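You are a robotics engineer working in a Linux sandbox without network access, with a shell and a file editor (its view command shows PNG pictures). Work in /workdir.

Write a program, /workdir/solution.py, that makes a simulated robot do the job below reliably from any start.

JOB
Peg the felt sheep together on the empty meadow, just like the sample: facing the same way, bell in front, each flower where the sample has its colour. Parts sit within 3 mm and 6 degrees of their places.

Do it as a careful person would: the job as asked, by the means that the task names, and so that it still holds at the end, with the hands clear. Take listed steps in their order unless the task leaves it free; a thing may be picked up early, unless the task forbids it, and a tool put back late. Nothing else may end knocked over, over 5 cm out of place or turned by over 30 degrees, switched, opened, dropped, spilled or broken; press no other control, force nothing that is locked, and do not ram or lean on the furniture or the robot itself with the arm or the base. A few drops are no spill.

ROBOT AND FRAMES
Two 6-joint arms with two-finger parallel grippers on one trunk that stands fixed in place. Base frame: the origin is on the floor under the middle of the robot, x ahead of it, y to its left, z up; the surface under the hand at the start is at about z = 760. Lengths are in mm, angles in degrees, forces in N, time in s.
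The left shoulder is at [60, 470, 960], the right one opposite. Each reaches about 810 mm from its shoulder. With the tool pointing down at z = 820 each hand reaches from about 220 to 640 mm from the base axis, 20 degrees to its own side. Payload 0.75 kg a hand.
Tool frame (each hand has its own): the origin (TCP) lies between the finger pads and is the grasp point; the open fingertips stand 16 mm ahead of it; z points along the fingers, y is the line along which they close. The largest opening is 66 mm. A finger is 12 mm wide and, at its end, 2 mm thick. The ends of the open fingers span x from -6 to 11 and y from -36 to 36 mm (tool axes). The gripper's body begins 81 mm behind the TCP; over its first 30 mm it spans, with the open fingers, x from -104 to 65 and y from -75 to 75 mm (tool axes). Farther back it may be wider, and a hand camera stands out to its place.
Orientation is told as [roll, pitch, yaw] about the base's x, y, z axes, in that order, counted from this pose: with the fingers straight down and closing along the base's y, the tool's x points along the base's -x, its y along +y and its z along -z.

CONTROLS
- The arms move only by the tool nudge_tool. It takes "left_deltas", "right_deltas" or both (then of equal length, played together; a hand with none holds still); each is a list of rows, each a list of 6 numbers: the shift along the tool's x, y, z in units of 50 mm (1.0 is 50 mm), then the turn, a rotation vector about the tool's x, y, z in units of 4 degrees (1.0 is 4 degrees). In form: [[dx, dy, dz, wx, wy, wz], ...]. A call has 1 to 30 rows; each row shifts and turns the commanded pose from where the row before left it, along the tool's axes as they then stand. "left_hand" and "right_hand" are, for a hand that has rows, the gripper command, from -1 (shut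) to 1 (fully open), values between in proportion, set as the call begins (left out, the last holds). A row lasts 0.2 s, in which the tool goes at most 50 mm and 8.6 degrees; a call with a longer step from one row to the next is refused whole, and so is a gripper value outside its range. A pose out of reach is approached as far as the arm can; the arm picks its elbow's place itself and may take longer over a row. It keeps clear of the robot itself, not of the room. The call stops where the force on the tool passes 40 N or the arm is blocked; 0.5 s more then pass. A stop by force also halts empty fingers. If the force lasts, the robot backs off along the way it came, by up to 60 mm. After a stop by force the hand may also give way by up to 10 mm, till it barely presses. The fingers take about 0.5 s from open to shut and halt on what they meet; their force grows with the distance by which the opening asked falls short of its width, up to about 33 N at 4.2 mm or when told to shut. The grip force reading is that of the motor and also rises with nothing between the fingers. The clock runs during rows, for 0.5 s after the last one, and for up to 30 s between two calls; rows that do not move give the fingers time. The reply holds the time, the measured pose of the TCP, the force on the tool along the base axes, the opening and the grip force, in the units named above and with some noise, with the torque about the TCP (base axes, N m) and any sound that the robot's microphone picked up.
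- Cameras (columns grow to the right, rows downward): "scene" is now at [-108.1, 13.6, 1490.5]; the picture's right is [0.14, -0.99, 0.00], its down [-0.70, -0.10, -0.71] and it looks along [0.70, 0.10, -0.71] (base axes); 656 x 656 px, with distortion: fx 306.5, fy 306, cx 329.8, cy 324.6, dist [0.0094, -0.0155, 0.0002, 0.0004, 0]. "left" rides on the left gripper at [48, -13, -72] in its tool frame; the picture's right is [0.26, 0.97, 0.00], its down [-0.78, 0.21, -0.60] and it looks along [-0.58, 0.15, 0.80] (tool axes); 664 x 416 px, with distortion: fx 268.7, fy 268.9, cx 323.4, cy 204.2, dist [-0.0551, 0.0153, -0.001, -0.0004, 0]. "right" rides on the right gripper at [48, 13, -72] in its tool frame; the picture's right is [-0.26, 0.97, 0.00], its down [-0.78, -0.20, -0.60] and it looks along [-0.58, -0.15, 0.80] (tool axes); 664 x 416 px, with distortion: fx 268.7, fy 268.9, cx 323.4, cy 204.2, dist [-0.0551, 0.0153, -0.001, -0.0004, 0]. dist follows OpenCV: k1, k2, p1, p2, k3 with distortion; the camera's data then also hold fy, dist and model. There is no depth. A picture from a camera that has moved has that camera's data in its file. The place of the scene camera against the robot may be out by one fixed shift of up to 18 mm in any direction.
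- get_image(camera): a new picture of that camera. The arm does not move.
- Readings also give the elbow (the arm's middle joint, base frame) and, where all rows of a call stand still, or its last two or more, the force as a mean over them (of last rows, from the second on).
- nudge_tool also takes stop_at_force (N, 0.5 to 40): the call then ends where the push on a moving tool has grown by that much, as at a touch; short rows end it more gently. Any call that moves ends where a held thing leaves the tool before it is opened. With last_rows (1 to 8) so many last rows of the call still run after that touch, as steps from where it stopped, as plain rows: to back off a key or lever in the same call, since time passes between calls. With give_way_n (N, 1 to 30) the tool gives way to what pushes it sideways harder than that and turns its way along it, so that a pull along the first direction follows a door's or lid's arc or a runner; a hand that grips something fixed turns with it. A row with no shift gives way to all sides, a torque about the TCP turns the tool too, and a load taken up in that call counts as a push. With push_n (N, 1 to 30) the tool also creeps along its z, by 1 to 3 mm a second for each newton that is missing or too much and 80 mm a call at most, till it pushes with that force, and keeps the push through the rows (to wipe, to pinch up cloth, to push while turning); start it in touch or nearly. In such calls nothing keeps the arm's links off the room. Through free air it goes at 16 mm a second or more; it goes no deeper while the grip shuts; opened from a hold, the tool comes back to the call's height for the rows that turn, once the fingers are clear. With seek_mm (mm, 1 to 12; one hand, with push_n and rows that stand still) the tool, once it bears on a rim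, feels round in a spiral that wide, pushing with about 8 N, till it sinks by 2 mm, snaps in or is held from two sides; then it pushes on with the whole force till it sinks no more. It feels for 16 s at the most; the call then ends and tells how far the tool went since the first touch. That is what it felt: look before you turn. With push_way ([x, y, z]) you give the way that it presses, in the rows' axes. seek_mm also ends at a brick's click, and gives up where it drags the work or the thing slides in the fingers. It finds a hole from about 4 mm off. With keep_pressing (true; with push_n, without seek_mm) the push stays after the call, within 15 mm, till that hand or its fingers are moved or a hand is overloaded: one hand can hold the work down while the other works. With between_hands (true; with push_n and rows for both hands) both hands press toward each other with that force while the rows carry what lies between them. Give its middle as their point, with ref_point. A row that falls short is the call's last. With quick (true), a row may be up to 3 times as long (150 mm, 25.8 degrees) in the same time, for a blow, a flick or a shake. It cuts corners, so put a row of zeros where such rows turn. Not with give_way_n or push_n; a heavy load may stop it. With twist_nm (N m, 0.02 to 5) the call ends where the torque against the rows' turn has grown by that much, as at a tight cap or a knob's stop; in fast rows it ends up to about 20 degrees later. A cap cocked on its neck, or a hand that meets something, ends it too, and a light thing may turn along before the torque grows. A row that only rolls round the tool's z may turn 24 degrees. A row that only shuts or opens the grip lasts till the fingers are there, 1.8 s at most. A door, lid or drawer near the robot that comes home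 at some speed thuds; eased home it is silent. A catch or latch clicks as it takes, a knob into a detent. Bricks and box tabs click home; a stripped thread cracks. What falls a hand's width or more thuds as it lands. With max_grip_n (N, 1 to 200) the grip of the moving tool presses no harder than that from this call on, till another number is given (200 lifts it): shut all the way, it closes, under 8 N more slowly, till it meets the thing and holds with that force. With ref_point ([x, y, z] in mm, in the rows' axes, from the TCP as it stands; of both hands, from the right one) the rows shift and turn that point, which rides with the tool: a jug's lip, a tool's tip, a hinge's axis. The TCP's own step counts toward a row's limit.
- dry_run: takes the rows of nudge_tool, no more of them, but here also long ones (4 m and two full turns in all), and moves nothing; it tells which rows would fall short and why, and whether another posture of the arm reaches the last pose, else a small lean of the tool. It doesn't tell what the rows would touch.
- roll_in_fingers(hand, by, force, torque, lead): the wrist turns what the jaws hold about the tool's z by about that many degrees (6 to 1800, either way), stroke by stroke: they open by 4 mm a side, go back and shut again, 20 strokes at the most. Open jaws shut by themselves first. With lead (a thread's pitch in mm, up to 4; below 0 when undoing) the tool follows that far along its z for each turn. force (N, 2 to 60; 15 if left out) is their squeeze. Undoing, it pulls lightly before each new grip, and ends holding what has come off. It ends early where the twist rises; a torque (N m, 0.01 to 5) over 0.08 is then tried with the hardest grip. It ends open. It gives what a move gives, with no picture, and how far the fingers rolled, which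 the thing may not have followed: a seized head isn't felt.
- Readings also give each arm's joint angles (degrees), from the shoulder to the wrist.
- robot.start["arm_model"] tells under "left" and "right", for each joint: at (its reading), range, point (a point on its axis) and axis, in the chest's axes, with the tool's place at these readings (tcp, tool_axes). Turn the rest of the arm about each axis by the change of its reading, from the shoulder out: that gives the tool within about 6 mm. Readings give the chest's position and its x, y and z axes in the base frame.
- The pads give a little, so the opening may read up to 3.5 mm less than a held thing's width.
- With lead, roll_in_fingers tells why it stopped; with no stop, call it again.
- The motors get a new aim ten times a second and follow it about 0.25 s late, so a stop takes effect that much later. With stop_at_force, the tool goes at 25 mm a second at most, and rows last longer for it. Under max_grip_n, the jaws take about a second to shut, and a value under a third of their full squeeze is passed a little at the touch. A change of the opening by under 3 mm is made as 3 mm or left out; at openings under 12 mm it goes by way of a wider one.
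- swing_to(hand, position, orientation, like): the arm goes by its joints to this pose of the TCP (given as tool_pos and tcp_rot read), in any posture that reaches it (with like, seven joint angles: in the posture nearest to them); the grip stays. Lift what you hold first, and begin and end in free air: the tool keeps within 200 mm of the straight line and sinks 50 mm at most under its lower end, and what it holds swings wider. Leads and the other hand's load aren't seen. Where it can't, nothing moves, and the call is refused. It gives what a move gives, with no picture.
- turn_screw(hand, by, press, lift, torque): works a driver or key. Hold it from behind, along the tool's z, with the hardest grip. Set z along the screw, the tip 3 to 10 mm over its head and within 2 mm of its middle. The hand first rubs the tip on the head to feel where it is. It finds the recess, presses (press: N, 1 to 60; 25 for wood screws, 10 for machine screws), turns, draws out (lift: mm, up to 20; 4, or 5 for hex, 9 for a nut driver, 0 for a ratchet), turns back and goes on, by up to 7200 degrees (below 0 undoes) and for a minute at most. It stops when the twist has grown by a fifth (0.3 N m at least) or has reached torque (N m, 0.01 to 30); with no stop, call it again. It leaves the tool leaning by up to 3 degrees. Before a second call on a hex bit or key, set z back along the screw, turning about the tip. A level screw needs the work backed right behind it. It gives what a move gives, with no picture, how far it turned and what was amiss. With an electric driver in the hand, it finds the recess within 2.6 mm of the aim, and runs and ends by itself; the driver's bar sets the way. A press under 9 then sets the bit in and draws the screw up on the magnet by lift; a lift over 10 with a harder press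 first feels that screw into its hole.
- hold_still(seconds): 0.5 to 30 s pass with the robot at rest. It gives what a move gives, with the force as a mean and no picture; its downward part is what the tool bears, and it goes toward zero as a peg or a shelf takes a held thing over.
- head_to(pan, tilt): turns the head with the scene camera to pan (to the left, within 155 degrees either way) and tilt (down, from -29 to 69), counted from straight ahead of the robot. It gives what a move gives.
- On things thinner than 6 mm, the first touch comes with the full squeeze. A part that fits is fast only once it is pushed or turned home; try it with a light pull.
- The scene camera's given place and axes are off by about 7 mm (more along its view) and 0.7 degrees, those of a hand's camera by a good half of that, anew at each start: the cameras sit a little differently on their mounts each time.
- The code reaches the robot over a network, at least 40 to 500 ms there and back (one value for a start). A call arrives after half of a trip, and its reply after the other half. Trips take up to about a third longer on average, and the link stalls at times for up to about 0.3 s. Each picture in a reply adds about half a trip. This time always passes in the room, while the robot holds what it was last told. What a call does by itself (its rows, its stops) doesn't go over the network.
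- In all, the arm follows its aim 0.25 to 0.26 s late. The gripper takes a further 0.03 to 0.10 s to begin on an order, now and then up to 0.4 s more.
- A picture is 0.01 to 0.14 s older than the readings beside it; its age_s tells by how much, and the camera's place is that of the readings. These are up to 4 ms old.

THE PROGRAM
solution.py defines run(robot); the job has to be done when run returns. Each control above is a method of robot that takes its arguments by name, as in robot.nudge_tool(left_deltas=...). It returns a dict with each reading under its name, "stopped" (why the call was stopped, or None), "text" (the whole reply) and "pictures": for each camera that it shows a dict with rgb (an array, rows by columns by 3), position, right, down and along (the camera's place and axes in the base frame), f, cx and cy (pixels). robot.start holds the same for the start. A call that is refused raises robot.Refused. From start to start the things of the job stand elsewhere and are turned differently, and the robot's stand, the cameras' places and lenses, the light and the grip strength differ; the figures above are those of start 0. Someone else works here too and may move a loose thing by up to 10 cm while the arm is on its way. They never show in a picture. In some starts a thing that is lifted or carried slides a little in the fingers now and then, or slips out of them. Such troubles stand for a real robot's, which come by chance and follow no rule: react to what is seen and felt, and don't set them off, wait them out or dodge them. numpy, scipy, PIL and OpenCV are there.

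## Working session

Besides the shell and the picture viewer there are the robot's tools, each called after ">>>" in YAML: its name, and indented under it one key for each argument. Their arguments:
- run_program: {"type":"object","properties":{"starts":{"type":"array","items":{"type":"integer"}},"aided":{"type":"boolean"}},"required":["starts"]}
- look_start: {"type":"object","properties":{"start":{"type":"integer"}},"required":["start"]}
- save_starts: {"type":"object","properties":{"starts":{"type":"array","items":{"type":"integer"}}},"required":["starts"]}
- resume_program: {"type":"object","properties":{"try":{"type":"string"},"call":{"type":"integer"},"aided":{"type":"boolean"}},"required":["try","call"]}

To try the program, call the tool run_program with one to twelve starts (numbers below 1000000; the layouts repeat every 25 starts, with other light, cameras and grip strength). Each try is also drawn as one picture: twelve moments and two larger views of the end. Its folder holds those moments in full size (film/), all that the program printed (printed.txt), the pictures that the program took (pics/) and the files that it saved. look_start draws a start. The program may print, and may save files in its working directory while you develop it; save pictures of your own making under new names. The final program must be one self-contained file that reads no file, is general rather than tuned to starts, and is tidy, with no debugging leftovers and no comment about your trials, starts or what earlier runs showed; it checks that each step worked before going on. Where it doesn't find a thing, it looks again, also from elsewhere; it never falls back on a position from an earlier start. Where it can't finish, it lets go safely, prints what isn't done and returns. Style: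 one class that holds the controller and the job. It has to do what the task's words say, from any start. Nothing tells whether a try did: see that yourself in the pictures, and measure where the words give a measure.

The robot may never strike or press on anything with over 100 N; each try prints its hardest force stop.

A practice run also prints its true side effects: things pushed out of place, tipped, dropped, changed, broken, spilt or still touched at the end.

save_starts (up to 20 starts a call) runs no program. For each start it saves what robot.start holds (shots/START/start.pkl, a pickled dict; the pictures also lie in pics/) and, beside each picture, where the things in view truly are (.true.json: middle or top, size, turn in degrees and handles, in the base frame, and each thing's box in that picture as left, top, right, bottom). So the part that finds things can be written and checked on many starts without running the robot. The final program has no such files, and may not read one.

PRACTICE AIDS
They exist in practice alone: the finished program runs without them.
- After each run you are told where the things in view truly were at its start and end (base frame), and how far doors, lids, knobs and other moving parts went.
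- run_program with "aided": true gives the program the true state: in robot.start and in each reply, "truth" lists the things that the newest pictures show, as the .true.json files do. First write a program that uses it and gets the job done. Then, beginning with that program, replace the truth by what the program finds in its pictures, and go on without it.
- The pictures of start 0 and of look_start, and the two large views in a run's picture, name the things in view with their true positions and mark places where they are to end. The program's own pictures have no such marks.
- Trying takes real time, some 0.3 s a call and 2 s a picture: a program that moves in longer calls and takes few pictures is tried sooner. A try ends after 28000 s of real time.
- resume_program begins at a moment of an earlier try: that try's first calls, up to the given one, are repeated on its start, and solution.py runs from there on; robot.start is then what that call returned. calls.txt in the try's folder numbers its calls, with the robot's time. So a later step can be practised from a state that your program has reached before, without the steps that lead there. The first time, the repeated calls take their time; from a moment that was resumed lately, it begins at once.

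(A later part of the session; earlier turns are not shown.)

```bash
cd /workdir && cat src/c_vision.py && cat dev/lib.py && cat dev/base0.py && cat dev/mont.py && cat solution.py | head -120
```

```text
# ---------------------------------------------------------------- pictures

def given_camera(picture):
    pose = shift(*picture["position"])
    pose[:3, :3] = Rotation.from_matrix(np.c_[picture["right"], picture["down"], picture["along"]]).as_matrix()
    return pose


def make_view(picture, pose):
    """A picture with its camera's pose, colour-balanced on the table's wood."""
    rgb = cv2.GaussianBlur(picture["rgb"].astype(np.float32), (0, 0), 0.6)
    sample = rgb[::4, ::4].reshape(-1, 3)
    red, green, blue = sample.T + 1
    wood = (red > 70) & (red > 1.05 * green) & (red < 1.45 * green) & (green > 1.05 * blue) & (green < 1.5 * blue)
    if wood.sum() > 200:
        bright = sample[wood][green[wood] >= np.percentile(green[wood], 40)]
        rgb *= WOOD_COLOUR / np.median(bright, 0)
    lens = np.array([[picture["f"], 0, picture["cx"]], [0, picture.get("fy", picture["f"]), picture["cy"]], [0, 0, 1]])
    return Record(rgb=rgb, pose=pose, lens=lens, dist=np.array(picture.get("dist", np.zeros(5)), float),
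                  size=np.array(rgb.shape[1::-1]), maps={})


def to_pixels(view, local):
    """Pixels of points given in the camera's axes; far outside for what the lens cannot see."""
    x, y = np.moveaxis(local[..., :2] / np.maximum(local[..., 2:], 1.0), -1, 0)
    k1, k2, p1, p2, k3 = view.dist
    r2 = np.minimum(x * x + y * y, 2.5)
    gain = 1 + r2 * (k1 + r2 * (k2 + r2 * k3))
    bent = np.stack([x * gain + 2 * p1 * x * y + p2 * (r2 + 2 * x * x),
                     y * gain + 2 * p2 * x * y + p1 * (r2 + 2 * y * y)], -1)
    return bent * view.lens[[0, 1], [0, 1]] + view.lens[:2, 2]


def project(view, points):
    return to_pixels(view, carry(inv(view.pose), points))


def rays(view, pixels):
    flat = cv2.undistortPointsIter(np.asarray(pixels, float).reshape(-1, 1, 2), view.lens, view.dist,
                                   None, None, (3, 20, 1e-6)).reshape(-1, 2)
    ways = np.c_[flat, np.ones(len(flat))] @ view.pose[:3, :3].T
    return ways / norm(ways)[:, None]


def on_level(view, pixels, height):
    """Where the rays through these pixels meet a level plane."""
    ways, eye = rays(view, pixels), view.pose[:3, 3]
    return eye + ways * ((height - eye[2]) / np.minimum(ways[:, 2], -1e-3))[:, None]


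def in_picture(view, pixels, margin=0.0):
    return np.all((pixels >= margin) & (pixels <= view.size - 1 - margin), -1)


def sample(image, pixels):
    pixels = pixels.astype(np.float32)
    return cv2.remap(image, pixels[..., 0], pixels[..., 1], cv2.INTER_LINEAR, borderMode=cv2.BORDER_REPLICATE)


def ramp(value, zero, one):
    return np.clip((value - zero) / (one - zero), 0, 1)


def likeness(view, stuff):
    """How much each pixel looks like this stuff, from 0 to 1."""
    if stuff not in view.maps:
        if stuff.startswith("not "):
            view.maps[stuff] = 1 - likeness(view, stuff[4:])
        else:
            red, green, blue = cv2.split(view.rgb)
            total = red + green + blue + 20
            view.maps[stuff] = LOOKS[stuff](
                Record(light=(total - 20) / 3, warm=(red - blue) / total, rosy=(red - green) / total,
                       lime=(green - blue) / total)).astype(np.float32)
    return view.maps[stuff]


def darker_than_around(light, size):
    around = cv2.morphologyEx(light, cv2.MORPH_CLOSE, np.ones((size, size), np.uint8))
    return (light + 4) / (around + 4)


WOOD_COLOUR = np.array([200.0, 160.0, 130.0], np.float32)
LOOKS = {
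    "finger": lambda c: ramp(c.light, 100, 60),
    "black": lambda c: ramp(c.light, 115, 80) * ramp(np.abs(c.warm), 0.12, 0.06) * ramp(np.abs(c.rosy), 0.09, 0.05),
    "wool": lambda c: ramp(c.light, 70, 110) * ramp(np.abs(c.warm), 0.115, 0.075) * ramp(np.abs(c.rosy), 0.07, 0.04),
    "white": lambda c: ramp(c.light, 70, 120) * ramp(np.abs(c.warm), 0.14, 0.08) * ramp(np.abs(c.rosy), 0.10, 0.05),
    "grass": lambda c: ramp(c.rosy, -0.04, -0.12) * ramp(c.lime, 0.05, 0.12) * ramp(c.light, 30, 55),
    "red": lambda c: ramp(c.rosy, 0.2, 0.33) * ramp(np.abs(c.lime), 0.13, 0.08),
    "gold": lambda c: ramp(c.lime, 0.13, 0.22) * ramp(c.rosy, -0.02, 0.03),
    "peg": lambda c: ramp(c.lime, 0.05, 0.10) * ramp(c.rosy, 0.02, 0.06) * ramp(c.light, 25, 45),
    "skin": lambda c: ramp(c.rosy - 1.5 * c.lime, 0.035, 0.085) * ramp(c.light, 75, 110) * ramp(c.rosy, 0.26, 0.2),
    "pit": lambda c: ramp(darker_than_around(c.light, 25), 0.8, 0.45),
    "stem": lambda c: ramp(darker_than_around(c.light, 31), 0.85, 0.55) * ramp(c.rosy, 0.05, 0.0),
    "yellow": lambda c: ramp(c.lime, 0.16, 0.26) * ramp(c.rosy, 0.19, 0.13) * ramp(c.rosy, -0.06, -0.02),
    "orange": lambda c: ramp(c.lime, 0.09, 0.14) * ramp(c.rosy, 0.16, 0.23),
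    "pink": lambda c: ramp(c.lime, 0.0, -0.05) * ramp(c.rosy, 0.1, 0.17),
    "blue": lambda c: ramp(c.warm, -0.08, -0.17) * ramp(c.light, 40, 65),
}


# ---------------------------------------------------------------- fitting shapes to pictures

def hit_depths(eye, ways, pose, piece):
    """How far each ray goes before it enters a convex piece; infinite where it misses."""
    eye, ways = carry(inv(pose), eye), ways @ pose[:3, :3]
    depths = np.full(len(ways), np.inf)
    ahead = ways @ (piece.centre - eye)
    near = np.flatnonzero(np.sum((piece.centre - eye) ** 2) - ahead ** 2 < piece.radius ** 2)
    if len(near):
        slope = ways[near] @ piece.planes[:, :3].T
        cross = -(piece.planes[:, :3] @ eye + piece.planes[:, 3]) / np.where(np.abs(slope) < 1e-9, 1e-9, slope)
        enter = np.where(slope < 0, cross, 0.0).max(1)
        leave = np.where(slope >= 0, cross, np.inf).min(1)
        depths[near] = np.where(enter < leave, enter, np.inf)
    return depths


def outline(view, thing, scene, spacing=2.5):
    """Points on the outlines of a thing's pieces which nothing in the scene hides."""
    eye = view.pose[:3, 3]
    found = []
    for index, piece in enumerate(thing.shape):
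        points = carry(thing.pose, piece.points)
        local = carry(inv(view.pose), points)
        if piece.stuff is None or local[:, 2].min() < 15:
            continue
        if piece.facing is not None and angle_between(thing.pose[:3, :3] @ piece.facing, eye - points[0]) > 76:
            continue
        pixels = to_pixels(view, local)
        ring = cv2.convexHull(pixels.astype(np.float32), returnPoints=False)[:, 0]
        side = np.roll(pixels[ring], -1, 0) - pixels[ring]
        ends = np.cumsum(norm(side))
        count = int(np.clip(ends[-1] / spacing, 10, 120))
        at = (np.arange(count) + 0.5) * ends[-1] / count
        k = np.searchsorted(ends, at)
        share = ((ends[k] - at) / norm(side)[k])[:, None]
        normals = side[k, ::-1] * [1, -1] / norm(side)[k, None]
        width = np.ptp(pixels[ring] @ normals.T, axis=0)
        found.append(np.c_[points[ring[k]] * share + points[np.roll(ring, -1)[k]] * (1 - share),
                           normals, width, np.full(count, index)])
    found = np.concatenate(found + [np.zeros((0, 7))])
    pixels = project(view, found[:, :3])
    keep = in_picture(view, pixels, 4)
    found, pixels = found[keep], pixels[keep]
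    points, normals, owner = found[:, :3], found[:, 3:5], found[:, 6].astype(int)
    stuff = np.array([piece.stuff or "" for piece in thing.shape])[owner]
    keep = np.ones(len(points), bool)
    if len(points):
        ways = rays(view, np.r_[pixels - normals, pixels + 2 * normals])
        depth = np.tile(norm(points - eye), 2)
        behind, beyond = np.full(len(points), np.inf), np.full(len(points), "", object)
        for other in scene:
            for index, piece in enumerate(other.shape):
                if piece.facing is None and piece.solid:
                    hits = hit_depths(eye, ways, other.pose, piece)
                    if other is thing:
                        hits[np.tile(owner == index, 2)] = np.inf
                        hits[np.tile([p.facing is not None and p.on == index for p in thing.shape], 1)[
                            np.tile(owner, 2)]] = np.inf
                    keep &= ~np.any((hits < depth - 1.5).reshape(2, -1), 0)
                    closer = hits[len(points):] < behind
                    behind[closer], beyond[closer] = hits[len(points):][closer], piece.like
        keep &= beyond != stuff
    return Record(points=points[keep], pixels=pixels[keep], normals=normals[keep], width=found[keep, 5],
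                  owner=owner[keep], stuff=stuff[keep])


def find_edges(view, line, search):
    """For each outline point: how far out the picture's edge lies, and how clear it is."""
    steps = np.arange(-search - 4, search + 4.01, 0.5)
    spots = line.pixels[:, None] + steps[None, :, None] * line.normals[:, None]
    alike = np.zeros(spots.shape[:2])
    for stuff in set(line.stuff):
        alike[line.stuff == stuff] = sample(likeness(view, stuff), spots[line.stuff == stuff])
    sums = np.c_[np.zeros(len(alike)), np.cumsum(alike, 1)]
    at = np.arange(8, len(steps) - 8)
    clear = (sums[:, at] - sums[:, at - 5] - sums[:, at + 6] + sums[:, at + 1]) / 5
    best = np.argmax(clear * (1 - 0.4 * (steps[at] / search) ** 2), 1)
    rows = np.arange(len(best))
    colours = sample(view.rgb, spots)[rows[:, None], at[best, None] + np.arange(-5, 6)]
    inner, outer = colours[:, :2].mean(1), colours[:, -2:].mean(1)
    inside = np.einsum("nkc,nc->nk", colours - outer[:, None], inner - outer) / (
        np.sum((inner - outer) ** 2, 1)[:, None] + 1)
    offset = steps[at[best]] + 0.5 * np.clip(inside, -0.1, 1.1).sum(1) - 2.75
    return offset, ramp(clear[rows, best], 0.15, 0.6) * ramp(norm(inner - outer), 8, 30)


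def motion_rows(view, line, frame):
    """How far the outline points move outward in the picture per mm and degree of this frame."""
    local = carry(inv(view.pose), line.points)
    pull = np.c_[line.normals, -np.sum(line.normals * local[:, :2], 1) / local[:, 2]]
    pull = pull * (view.lens[0, 0] / local[:, 2:]) @ view.pose[:3, :3].T @ frame[:3, :3]
    return np.c_[pull, np.radians(np.cross(carry(inv(frame), line.points), pull))]


def fit(views, things, others=(), searches=(8, 4, 2.5, 2), view_doubt=None):
    """Move the things, each within its doubt, till their outlines lie on the pictures' edges.

    With view_doubt the views after the first may move too. Each thing is left with its
    match (the share of its outline that was found), its count of outline points and its spread."""
    movers = list(things) + (list(views[1:]) if view_doubt is not None else [])
    doubts = np.concatenate([thing.doubt for thing in things] + [view_doubt] * (len(movers) - len(things)))
    begin = [mover.pose for mover in movers]
    pivots = [pose @ shift(*thing.pivot) for pose, thing in zip(begin, things)]
    pivots += [shift(*pivots[0][:3, 3])] * (len(movers) - len(things))
    state = np.zeros(len(doubts))
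    for search in searches:
        rows, offsets, weights, owners, pieces = [np.zeros((0, len(state)))], [[]], [[]], [[]], [[]]
        for v, view in enumerate(views):
            scene = list(things) + list(others) + list(getattr(view, "fingers", ()))
            for t, thing in enumerate(things):
                line = outline(view, thing, scene)
                if len(line.points):
                    offset, weight = find_edges(view, line, search)
                    block = np.zeros((len(offset), len(state)))
                    block[:, 6 * t:6 * t + 6] = motion_rows(view, line, pivots[t] @ twist(state[6 * t:6 * t + 6]))
                    if v and view_doubt is not None:
                        k = len(things) + v - 1
                        block[:, 6 * k:6 * k + 6] = -motion_rows(view, line, pivots[k])
                    trust = np.array([piece.trust for piece in thing.shape])[line.owner]
                    rows.append(block)
                    offsets.append(offset)
                    weights.append(np.c_[weight, trust].T)
                    owners.append(np.full(len(offset), t))
                    pieces.append(line.owner)
        rows, offsets, owners, pieces = map(np.concatenate, (rows, offsets, owners, pieces))
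        clear, trust = np.concatenate([np.zeros((2, 0))] + weights[1:], 1)
        step = np.zeros(len(state))
        for slack in np.geomspace(search, max(search / 4, 0.7), 5):
            weight = clear * trust / (1 + ((offsets - rows @ step) / slack) ** 2 * np.minimum(trust, 1)) ** 2
            normal = rows.T @ (rows * weight[:, None]) + np.diag(doubts ** -2.0)
            step = np.linalg.solve(normal, rows.T @ (weight * offsets) - state / doubts ** 2)
        state += step
        for k, mover in enumerate(movers):
            mover.pose = pivots[k] @ twist(state[6 * k:6 * k + 6]) @ inv(pivots[k]) @ begin[k]
    found = np.minimum(2 * clear, 1) * (np.abs(offsets - rows @ step) * np.sqrt(np.minimum(trust, 1)) < 1.3)
    spread = np.linalg.inv(normal)
    for t, thing in enumerate(things):
        mine = owners == t
        thing.count = int(mine.sum())
        thing.match = float(found[mine].sum() / max(thing.count, 1))
        thing.found = np.bincount(pieces[mine].astype(int), found[mine], len(thing.shape))
        thing.seen = np.bincount(pieces[mine].astype(int), minlength=len(thing.shape))
        thing.spread = spread[6 * t:6 * t + 6, 6 * t:6 * t + 6]
        thing.moved = state[6 * t:6 * t + 6]

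import sys,pickle,glob,json,time
import numpy as np,cv2
from PIL import Image
np.set_printoptions(precision=2,suppress=True,linewidth=180)
for _f in sorted(glob.glob('/workdir/src/*.py')): exec(compile(open(_f).read(),_f,'exec'))
sys.path.insert(0,'/workdir/dev')
from mont import sheet
def load(run): return pickle.load(open(f'/workdir/runs/{run}/log.pkl','rb'))
def shots(run):
    """(tag, camera, picture, last reading)"""
    out=[];last=None
    for t,r in load(run):
        if t.startswith('pic'):
            (h,p),=r['pictures'].items(); out.append((t[4:],h,p,last))
        elif 'left_tool_pos' in r: last=r
    return out
def draw(view,things,others=(),zoom=4,size=None,centre=None,label='',search=2.5,flip=True):
    lines=[outline(view,t,list(things)+list(others)+list(getattr(view,'fingers',()))) for t in things]
    allp=np.concatenate([l.pixels for l in lines]+[np.zeros((0,2))])
    if not len(allp): allp=np.array([view.size/2])
    c=(allp.min(0)+allp.max(0))/2 if centre is None else np.array(centre)
    if size is None: size=np.ptp(allp,axis=0)+30
    size=np.broadcast_to(size,2)
    o=c-size/2
    M=np.array([[zoom,0,-o[0]*zoom],[0,zoom,-o[1]*zoom]])
    im=cv2.warpAffine(np.clip(view.rgb,0,255),M,tuple(int(x) for x in size*zoom),flags=cv2.INTER_CUBIC)
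    im=(255*(np.clip(im,0,255)/255)**0.75).astype(np.uint8)
    for l in lines:
        if not len(l.pixels): continue
        off,w=find_edges(view,l,search)
        for p,n,d,k in zip(l.pixels,l.normals,off,w):
            a=((p-o)*zoom*8).astype(int);b=((p+n*d-o)*zoom*8).astype(int)
            if k>0.2: cv2.line(im,tuple(a),tuple(b),(255,255,0),1,cv2.LINE_AA,3)
            cv2.circle(im,tuple(a),8,(0,255,255) if k>0.2 else (255,0,0),-1,cv2.LINE_AA,3)
    if flip: im=im[::-1,::-1].copy()
    cv2.putText(im,label,(3,14),0,0.45,(255,255,255),3);cv2.putText(im,label,(3,14),0,0.45,(0,0,160),1)
    return im
import numpy as np, pickle, time
from scipy.spatial.transform import Rotation as Rot
R0=np.diag([-1.,1,-1])
def rpy(a): return Rot.from_euler('xyz',a,degrees=True).as_matrix()@R0
def to_rpy(R): return Rot.from_matrix(R@R0).as_euler('xyz',degrees=True)
class B:
    def __init__(s,robot):
        s.r=robot; s.last=robot.start; s.log=[]
        s.cmd={h:s.pose(h) for h in('left','right')}
    def pose(s,h): return np.array(s.last[h+'_tool_pos']),rpy(s.last[h+'_tcp_rot'])
    def rec(s,tag,r):
        s.last=r; s.log.append((tag,r)); return r
    def rows(s,h,p,R,step=30,ang=7):
        p0,Ra=s.cmd[h]
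        rv=Rot.from_matrix(Ra.T@R).as_rotvec()
        n=int(max(1,np.ceil(np.linalg.norm(p-p0)/step),np.ceil(np.degrees(np.linalg.norm(rv))/ang)))
        rows=[];Rc=Ra
        for i in range(n):
            rows.append(list(Rc.T@(p-p0)/n/50)+list(np.degrees(rv)/n/4))
            Rc=Rc@Rot.from_rotvec(rv/n).as_matrix()
        return [[float(x) for x in r] for r in rows]
    def move(s,h,p,R,step=30,ang=7,grip=None,**kw):
        p=np.array(p,float)
        rows=s.rows(h,p,R,step,ang)
        if grip is not None: kw[h+'_hand']=grip
        for i in range(0,len(rows),30):
            r=s.rec('move',s.r.nudge_tool(**{h+'_deltas':rows[i:i+30]},**kw))
        s.cmd[h]=(p,R)
        pm,Rm=s.pose(h)
        print(h,'t',r['t'],'cmd',p.round(1),to_rpy(R).round(1),'err',(pm-p).round(1),np.degrees(Rot.from_matrix(Rm@R.T).as_rotvec()).round(1),'F',r[h+'_force'],r['stopped'],list(r.get('pictures',{})))
        return r
    def pic(s,c,tag=''):
        r=s.r.get_image(camera=c); s.log.append(('pic '+tag,r)); return r
    def save(s): pickle.dump(s.log,open('log.pkl','wb'))
import sys,pickle,numpy as np,cv2
from PIL import Image
def pics(run):
    L=pickle.load(open(f'{run}/log.pkl','rb'))
    return [(t,r) for t,r in L if t.startswith('pic')]
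def sheet(ims,out,cols=2,scale=1):
    h=max(i.shape[0] for i in ims);w=max(i.shape[1] for i in ims)
    ims=[np.pad(i,((0,h-i.shape[0]),(0,w-i.shape[1]),(0,0))) for i in ims]
    while len(ims)%cols: ims.append(np.zeros_like(ims[0]))
    im=np.vstack([np.hstack(ims[i:i+cols]) for i in range(0,len(ims),cols)])
    if scale!=1: im=cv2.resize(im,None,fx=scale,fy=scale,interpolation=cv2.INTER_CUBIC if scale>1 else cv2.INTER_AREA)
    Image.fromarray(im).save(out)
if __name__=='__main__':
    P=pics(sys.argv[1]); idx=eval(sys.argv[2]); ims=[]
    for i in idx:
        t,r=P[i]; (c,p),=r['pictures'].items()
        im=p['rgb'] if c=='scene' else p['rgb'][::-1,::-1]
        im=im.copy(); cv2.putText(im,f'{i} {t[4:]}',(5,20),0,0.6,(255,255,0),2); ims.append(im)
    sheet(ims,sys.argv[3],int(sys.argv[4]) if len(sys.argv)>4 else 2,float(sys.argv[5]) if len(sys.argv)>5 else 1)
import numpy as np, pickle, time
from scipy.spatial.transform import Rotation as Rot
R0=np.diag([-1.,1,-1])
def rpy(a): return Rot.from_euler('xyz',a,degrees=True).as_matrix()@R0
def to_rpy(R): return Rot.from_matrix(R@R0).as_euler('xyz',degrees=True)
class B:
    def __init__(s,robot):
        s.r=robot; s.last=robot.start; s.log=[]
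        s.cmd={h:s.pose(h) for h in('left','right')}
    def pose(s,h): return np.array(s.last[h+'_tool_pos']),rpy(s.last[h+'_tcp_rot'])
    def rec(s,tag,r):
        s.last=r; s.log.append((tag,r)); return r
    def rows(s,h,p,R,step=30,ang=7):
        p0,Ra=s.cmd[h]
        rv=Rot.from_matrix(Ra.T@R).as_rotvec()
        n=int(max(1,np.ceil(np.linalg.norm(p-p0)/step),np.ceil(np.degrees(np.linalg.norm(rv))/ang)))
        rows=[];Rc=Ra
        for i in range(n):
            rows.append(list(Rc.T@(p-p0)/n/50)+list(np.degrees(rv)/n/4))
            Rc=Rc@Rot.from_rotvec(rv/n).as_matrix()
        return [[float(x) for x in r] for r in rows]
    def move(s,h,p,R,step=30,ang=7,grip=None,**kw):
        p=np.array(p,float)
        rows=s.rows(h,p,R,step,ang)
        if grip is not None: kw[h+'_hand']=grip
        for i in range(0,len(rows),30):
            r=s.rec('move',s.r.nudge_tool(**{h+'_deltas':rows[i:i+30]},**kw))
        s.cmd[h]=(p,R)
        pm,Rm=s.pose(h)
        if r["stopped"]: print(h,'t',r['t'],'cmd',p.round(1),to_rpy(R).round(1),'err',(pm-p).round(1),np.degrees(Rot.from_matrix(Rm@R.T).as_rotvec()).round(1),'F',r[h+'_force'],r['stopped'],list(r.get('pictures',{})))
        return r
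    def pic(s,c,tag=''):
        r=s.r.get_image(camera=c); s.log.append(('pic '+tag,r)); return r
    def save(s): pickle.dump(s.log,open('log.pkl','wb'))
import numpy as np
from scipy.spatial.transform import Rotation as Rot
R0=np.diag([-1.,1,-1])
def rpy(a): return Rot.from_euler('xyz',a,degrees=True).as_matrix()@R0
def rv(v): return Rot.from_rotvec(v).as_matrix()
class Kin:
    def __init__(s,m,chest):
        k=[0,1,3,4,5,6]
        s.at=np.radians(np.array(m['at'])[k]); s.pt=np.array(m['point'])[k]+chest; s.ax=np.array(m['axis'])[k]
        s.ax/=np.linalg.norm(s.ax,axis=1)[:,None]
        s.p=np.array(m['tcp'])+chest; u,_,v=np.linalg.svd(np.array(m['tool_axes']).T); s.R=u@v
        s.rng=np.radians(np.array(m['range'])[k])
    def fk(s,q,jac=False):
        R=np.eye(3);t=np.zeros(3);ax=[];pt=[]
        for i in range(6):
            ax.append(R@s.ax[i]);pt.append(R@s.pt[i]+t)
            Ri=rv(s.ax[i]*(q[i]-s.at[i])); t=t+R@(s.pt[i]-Ri@s.pt[i]); R=R@Ri
        p=R@s.p+t; Rt=R@s.R
        if jac:
            ax=np.array(ax);pt=np.array(pt)
            return p,Rt,np.vstack([np.cross(ax,p-pt).T,ax.T]),pt
        return p,Rt
    def ik(s,p,R,q):
        q=q.copy()
        for _ in range(30):
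            p0,Ra,J,_=s.fk(q,True)
            e=np.r_[p-p0,Rot.from_matrix(R@Ra.T).as_rotvec()]
            d=np.linalg.solve(J,e); q+=d
            if np.abs(d).max()<1e-7: break
        return q
def joints(r,h): return np.radians(np.array(r[h+'_joint angles'])[[0,1,3,4,5,6]])
def tool(az,lean,spin=0):
    E=lambda a,d:Rot.from_euler(a,d,degrees=True).as_matrix()
    return E('z',az)@E('y',-lean)@E('z',spin)@R0
def run(robot):
    b=B(robot); st=robot.start
    K={h:Kin(st['arm_model'][h],np.array(st['chest position'])) for h in('left','right')}
    try:
        b.move('right',[330,-330,1050],rpy([0,0,0]))
        b.move('left',[420,300,860],rpy([0,0,0]))
        for g in(1,0.3,-0.3,-1):
            b.move('left',[420,300,860],rpy([0,0,0]),grip=g); b.rec('hold',robot.hold_still(seconds=0.6)); b.pic('left',f'g{g}')
        # press on table
        b.move('left',[400,300,800],rpy([0,0,0]))
        for z in(780,775,770,765,760,750,740,730,720,730,750,770,790):
            r=b.move('left',[400,300,z],rpy([0,0,0])); r['qcmd']=K['left'].ik(*b.cmd['left'],joints(r,'left'))
            print(z,r['left_tool_pos'],r['left_tcp_rot'],r['left_force'],r['left_torque'],np.degrees(r['qcmd']-joints(r,'left')).round(2))
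        b.move('left',[330,330,1000],rpy([0,0,0]),grip=1)
        b.move('right',[400,-42,900],tool(90,10))
        for g in(1,0.3,-0.3,-1):
            b.move('right',[400,-42,900],tool(90,10),grip=g); b.rec('hold',robot.hold_still(seconds=0.6)); b.pic('right',f'g{g}')
        b.move('right',[380,-90,960],tool(90,0),grip=0)
        b.move('left',[380,90,990],tool(-90,50))
        for yaw in(90,45,0,-45,-90):
            b.move('right',[380,-90,960],tool(yaw,0)); b.pic('left',f'y{yaw}')
        b.move('right',[380,-90,960],tool(0,0))
        b.pic('scene')
    finally:
        b.save()
```

```bash
cd /workdir && python3 dev/mont.py runs/004_start5 "[1,2,3,4,5,6]" v_a.png 2 1.2 && python3 dev/mont.py runs/004_start5 "[7,8,9,10,11,12]" v_b.png 2 1.2 && cat shots/5/pics/000_scene.true.json | head -60
```

```text
{"time_s": 0.0, "things": [{"name": "green meadow base", "centre": [412.0, -42.0, 770.0], "size": [150.0, 114.0, 20.0], "yaw": -92.0, "tilt": 0, "foot_top_z": [760.0, 780.0], "box": [280, 352, 339, 391]}, {"name": "black sheep leg", "centre": [267.0, 3.0, 792.0], "size": [11.0, 11.0, 56.0], "yaw": -92.0, "tilt": 0, "foot_top_z": [764.0, 820.0], "box": [291, 411, 298, 425]}, {"name": "black sheep leg", "centre": [307.0, 2.0, 792.0], "size": [11.0, 11.0, 56.0], "yaw": -92.0, "tilt": 0, "foot_top_z": [764.0, 820.0], "box": [291, 395, 298, 409]}, {"name": "black sheep leg", "centre": [266.0, -35.0, 792.0], "size": [11.0, 11.0, 56.0], "yaw": -92.0, "tilt": 0, "foot_top_z": [764.0, 820.0], "box": [309, 409, 314, 423]}, {"name": "black sheep leg", "centre": [305.0, -36.0, 792.0], "size": [11.0, 11.0, 56.0], "yaw": -92.0, "tilt": 0, "foot_top_z": [764.0, 820.0], "box": [307, 393, 313, 407]}, {"name": "yellow felt flower", "centre": [262.0, -157.0, 785.0], "size": [23.0, 23.0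, 43.0], "yaw": -92.0, "tilt": 0, "foot_top_z": [764.0, 807.0], "box": [359, 405, 371, 417]}, {"name": "pink felt flower", "centre": [263.0, -115.0, 785.0], "size": [23.0, 23.0, 43.0], "yaw": -92.0, "tilt": 0, "foot_top_z": [764.0, 807.0], "box": [341, 406, 352, 419]}, {"name": "blue felt flower", "centre": [302.0, -158.0, 785.0], "size": [23.0, 23.0, 43.0], "yaw": -92.0, "tilt": 0, "foot_top_z": [764.0, 807.0], "box": [357, 390, 367, 402]}, {"name": "orange felt flower", "centre": [303.0, -116.0, 785.0], "size": [23.0, 23.0, 43.0], "yaw": -92.0, "tilt": 0, "foot_top_z": [764.0, 807.0], "box": [339, 392, 349, 404]}, {"name": "woolly sheep body", "centre": [494.0, -195.0, 796.0], "size": [90.0, 56.0, 72.0], "yaw": -86.0, "tilt": 0, "foot_top_z": [760.0, 832.0], "box": [344, 326, 377, 351]}, {"name": "red bell collar", "centre": [387.0, -197.0, 764.0], "size": [38.0, 30.0, 9.0], "yaw": 32.0, "tilt": 0, "foot_top_z": [760.0, 769.0], "box": [362, 366, 374, 378]}, {"name": "black sheep head", "centre": [284.0, -226.0, 777.0], "size": [57.0, 36.0, 34.0], "yaw": 142.0, "tilt": 0, "foot_top_z": [760.0, 794.0], "box": [381, 394, 398, 415]}, {"name": "black sheep ear", "centre": [444.0, 101.0, 764.0], "size": [16.0, 30.0, 20.0], "yaw": -64.0, "tilt": 31, "foot_top_z": [746.0, 781.0], "box": [250, 363, 259, 373]}, {"name": "black sheep ear", "centre": [322.0, 159.0, 764.0], "size": [16.0, 30.0, 20.0], "yaw": 24.0, "tilt": 31, "foot_top_z": [746.0, 781.0], "box": [223, 407, 236, 416]}, {"name": "cream wool tuft", "centre": [410.0, 144.0, 774.0], "size": [20.0, 20.0, 29.0], "yaw": 94.0, "tilt": 0, "foot_top_z": [760.0, 789.0], "box": [232, 373, 241, 382]}, {"name": "cream wool tuft", "centre": [287.0, 89.0, 774.0], "size": [20.0, 20.0, 29.0], "yaw": -75.0, "tilt": 0, "foot_top_z": [760.0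, 789.0], "box": [253, 413, 263, 423]}]}
```

View /workdir/v_a.png

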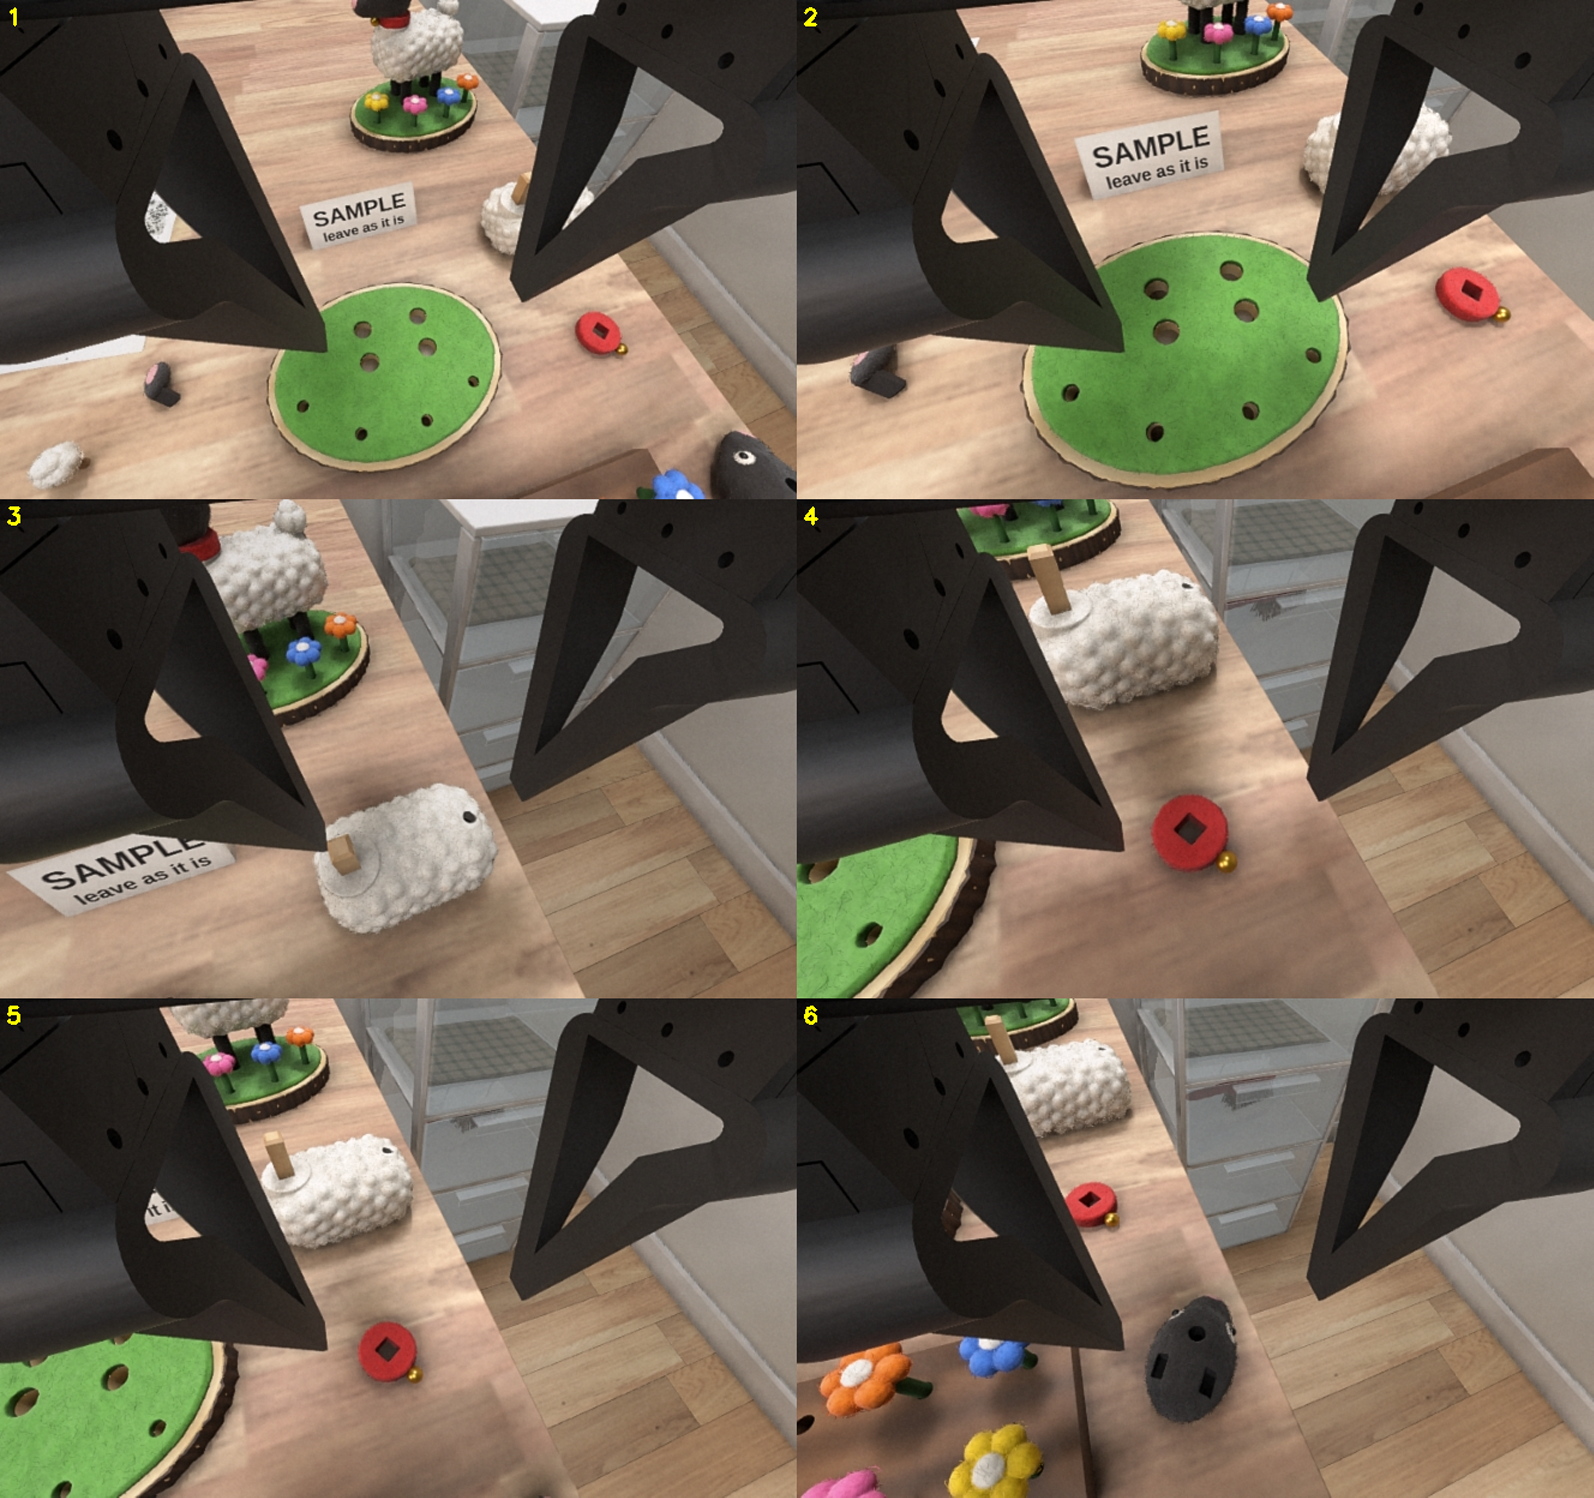

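View /workdir/v_b.png

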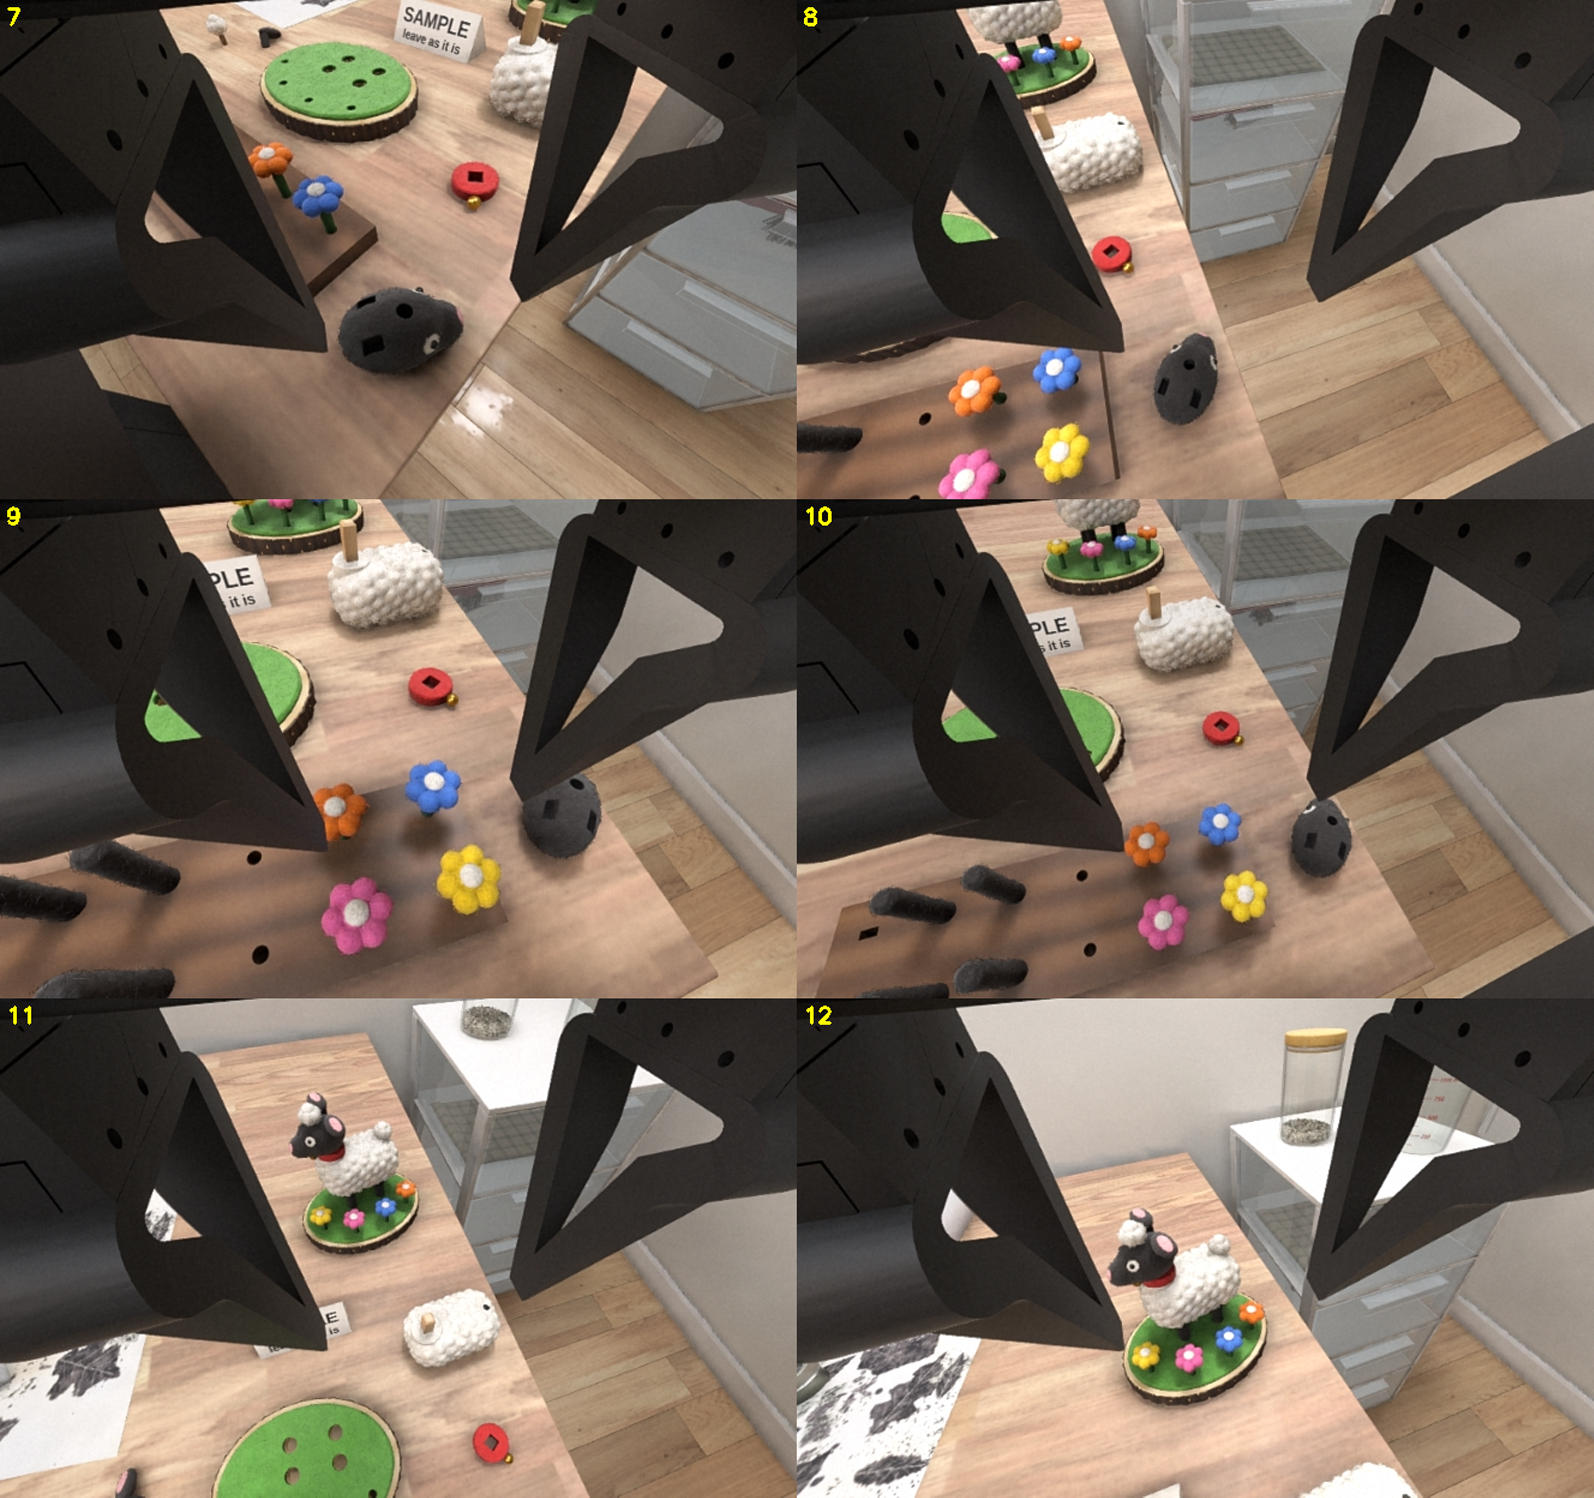

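```bash
cd /workdir && python3 dev/mont.py runs/004_start5 "[13,14,15,16,17,18]" v_a.png 2 1.2 && cat dev/crop.py && ls runs/004_start5 runs/004_start5/pics | head -40
```

```text
import sys; sys.path.insert(0,'dev')
from mont import *
def crop(run,i,x,y,w,h,z,flip=True):
    t,r=pics(run)[i]; (c,p),=r['pictures'].items(); im=p['rgb'][::-1,::-1] if flip else p['rgb']
    return cv2.resize(np.ascontiguousarray(im[y:y+h,x:x+w]),None,fx=z,fy=z,interpolation=cv2.INTER_CUBIC)
if __name__=='__main__':
    ims=[crop('runs/'+a[0],*a[1:]) for a in eval(sys.argv[1])]
    sheet(ims,sys.argv[2],int(sys.argv[3]))
runs/004_start5:
calls.txt
film
film.png
log.pkl
pics
printed.txt
solution.py

runs/004_start5/pics:
000_left.json
000_left.png
000_right.json
000_right.png
000_scene.json
000_scene.png
003_scene.json
003_scene.png
005_right.json
005_right.png
007_right.json
007_right.png
010_right.json
010_right.png
012_right.json
012_right.png
014_right.json
014_right.png
016_right.json
016_right.png
019_right.json
019_right.png
021_right.json
021_right.png
023_right.json
023_right.png
025_right.json
025_right.png
028_right.json
028_right.png
```

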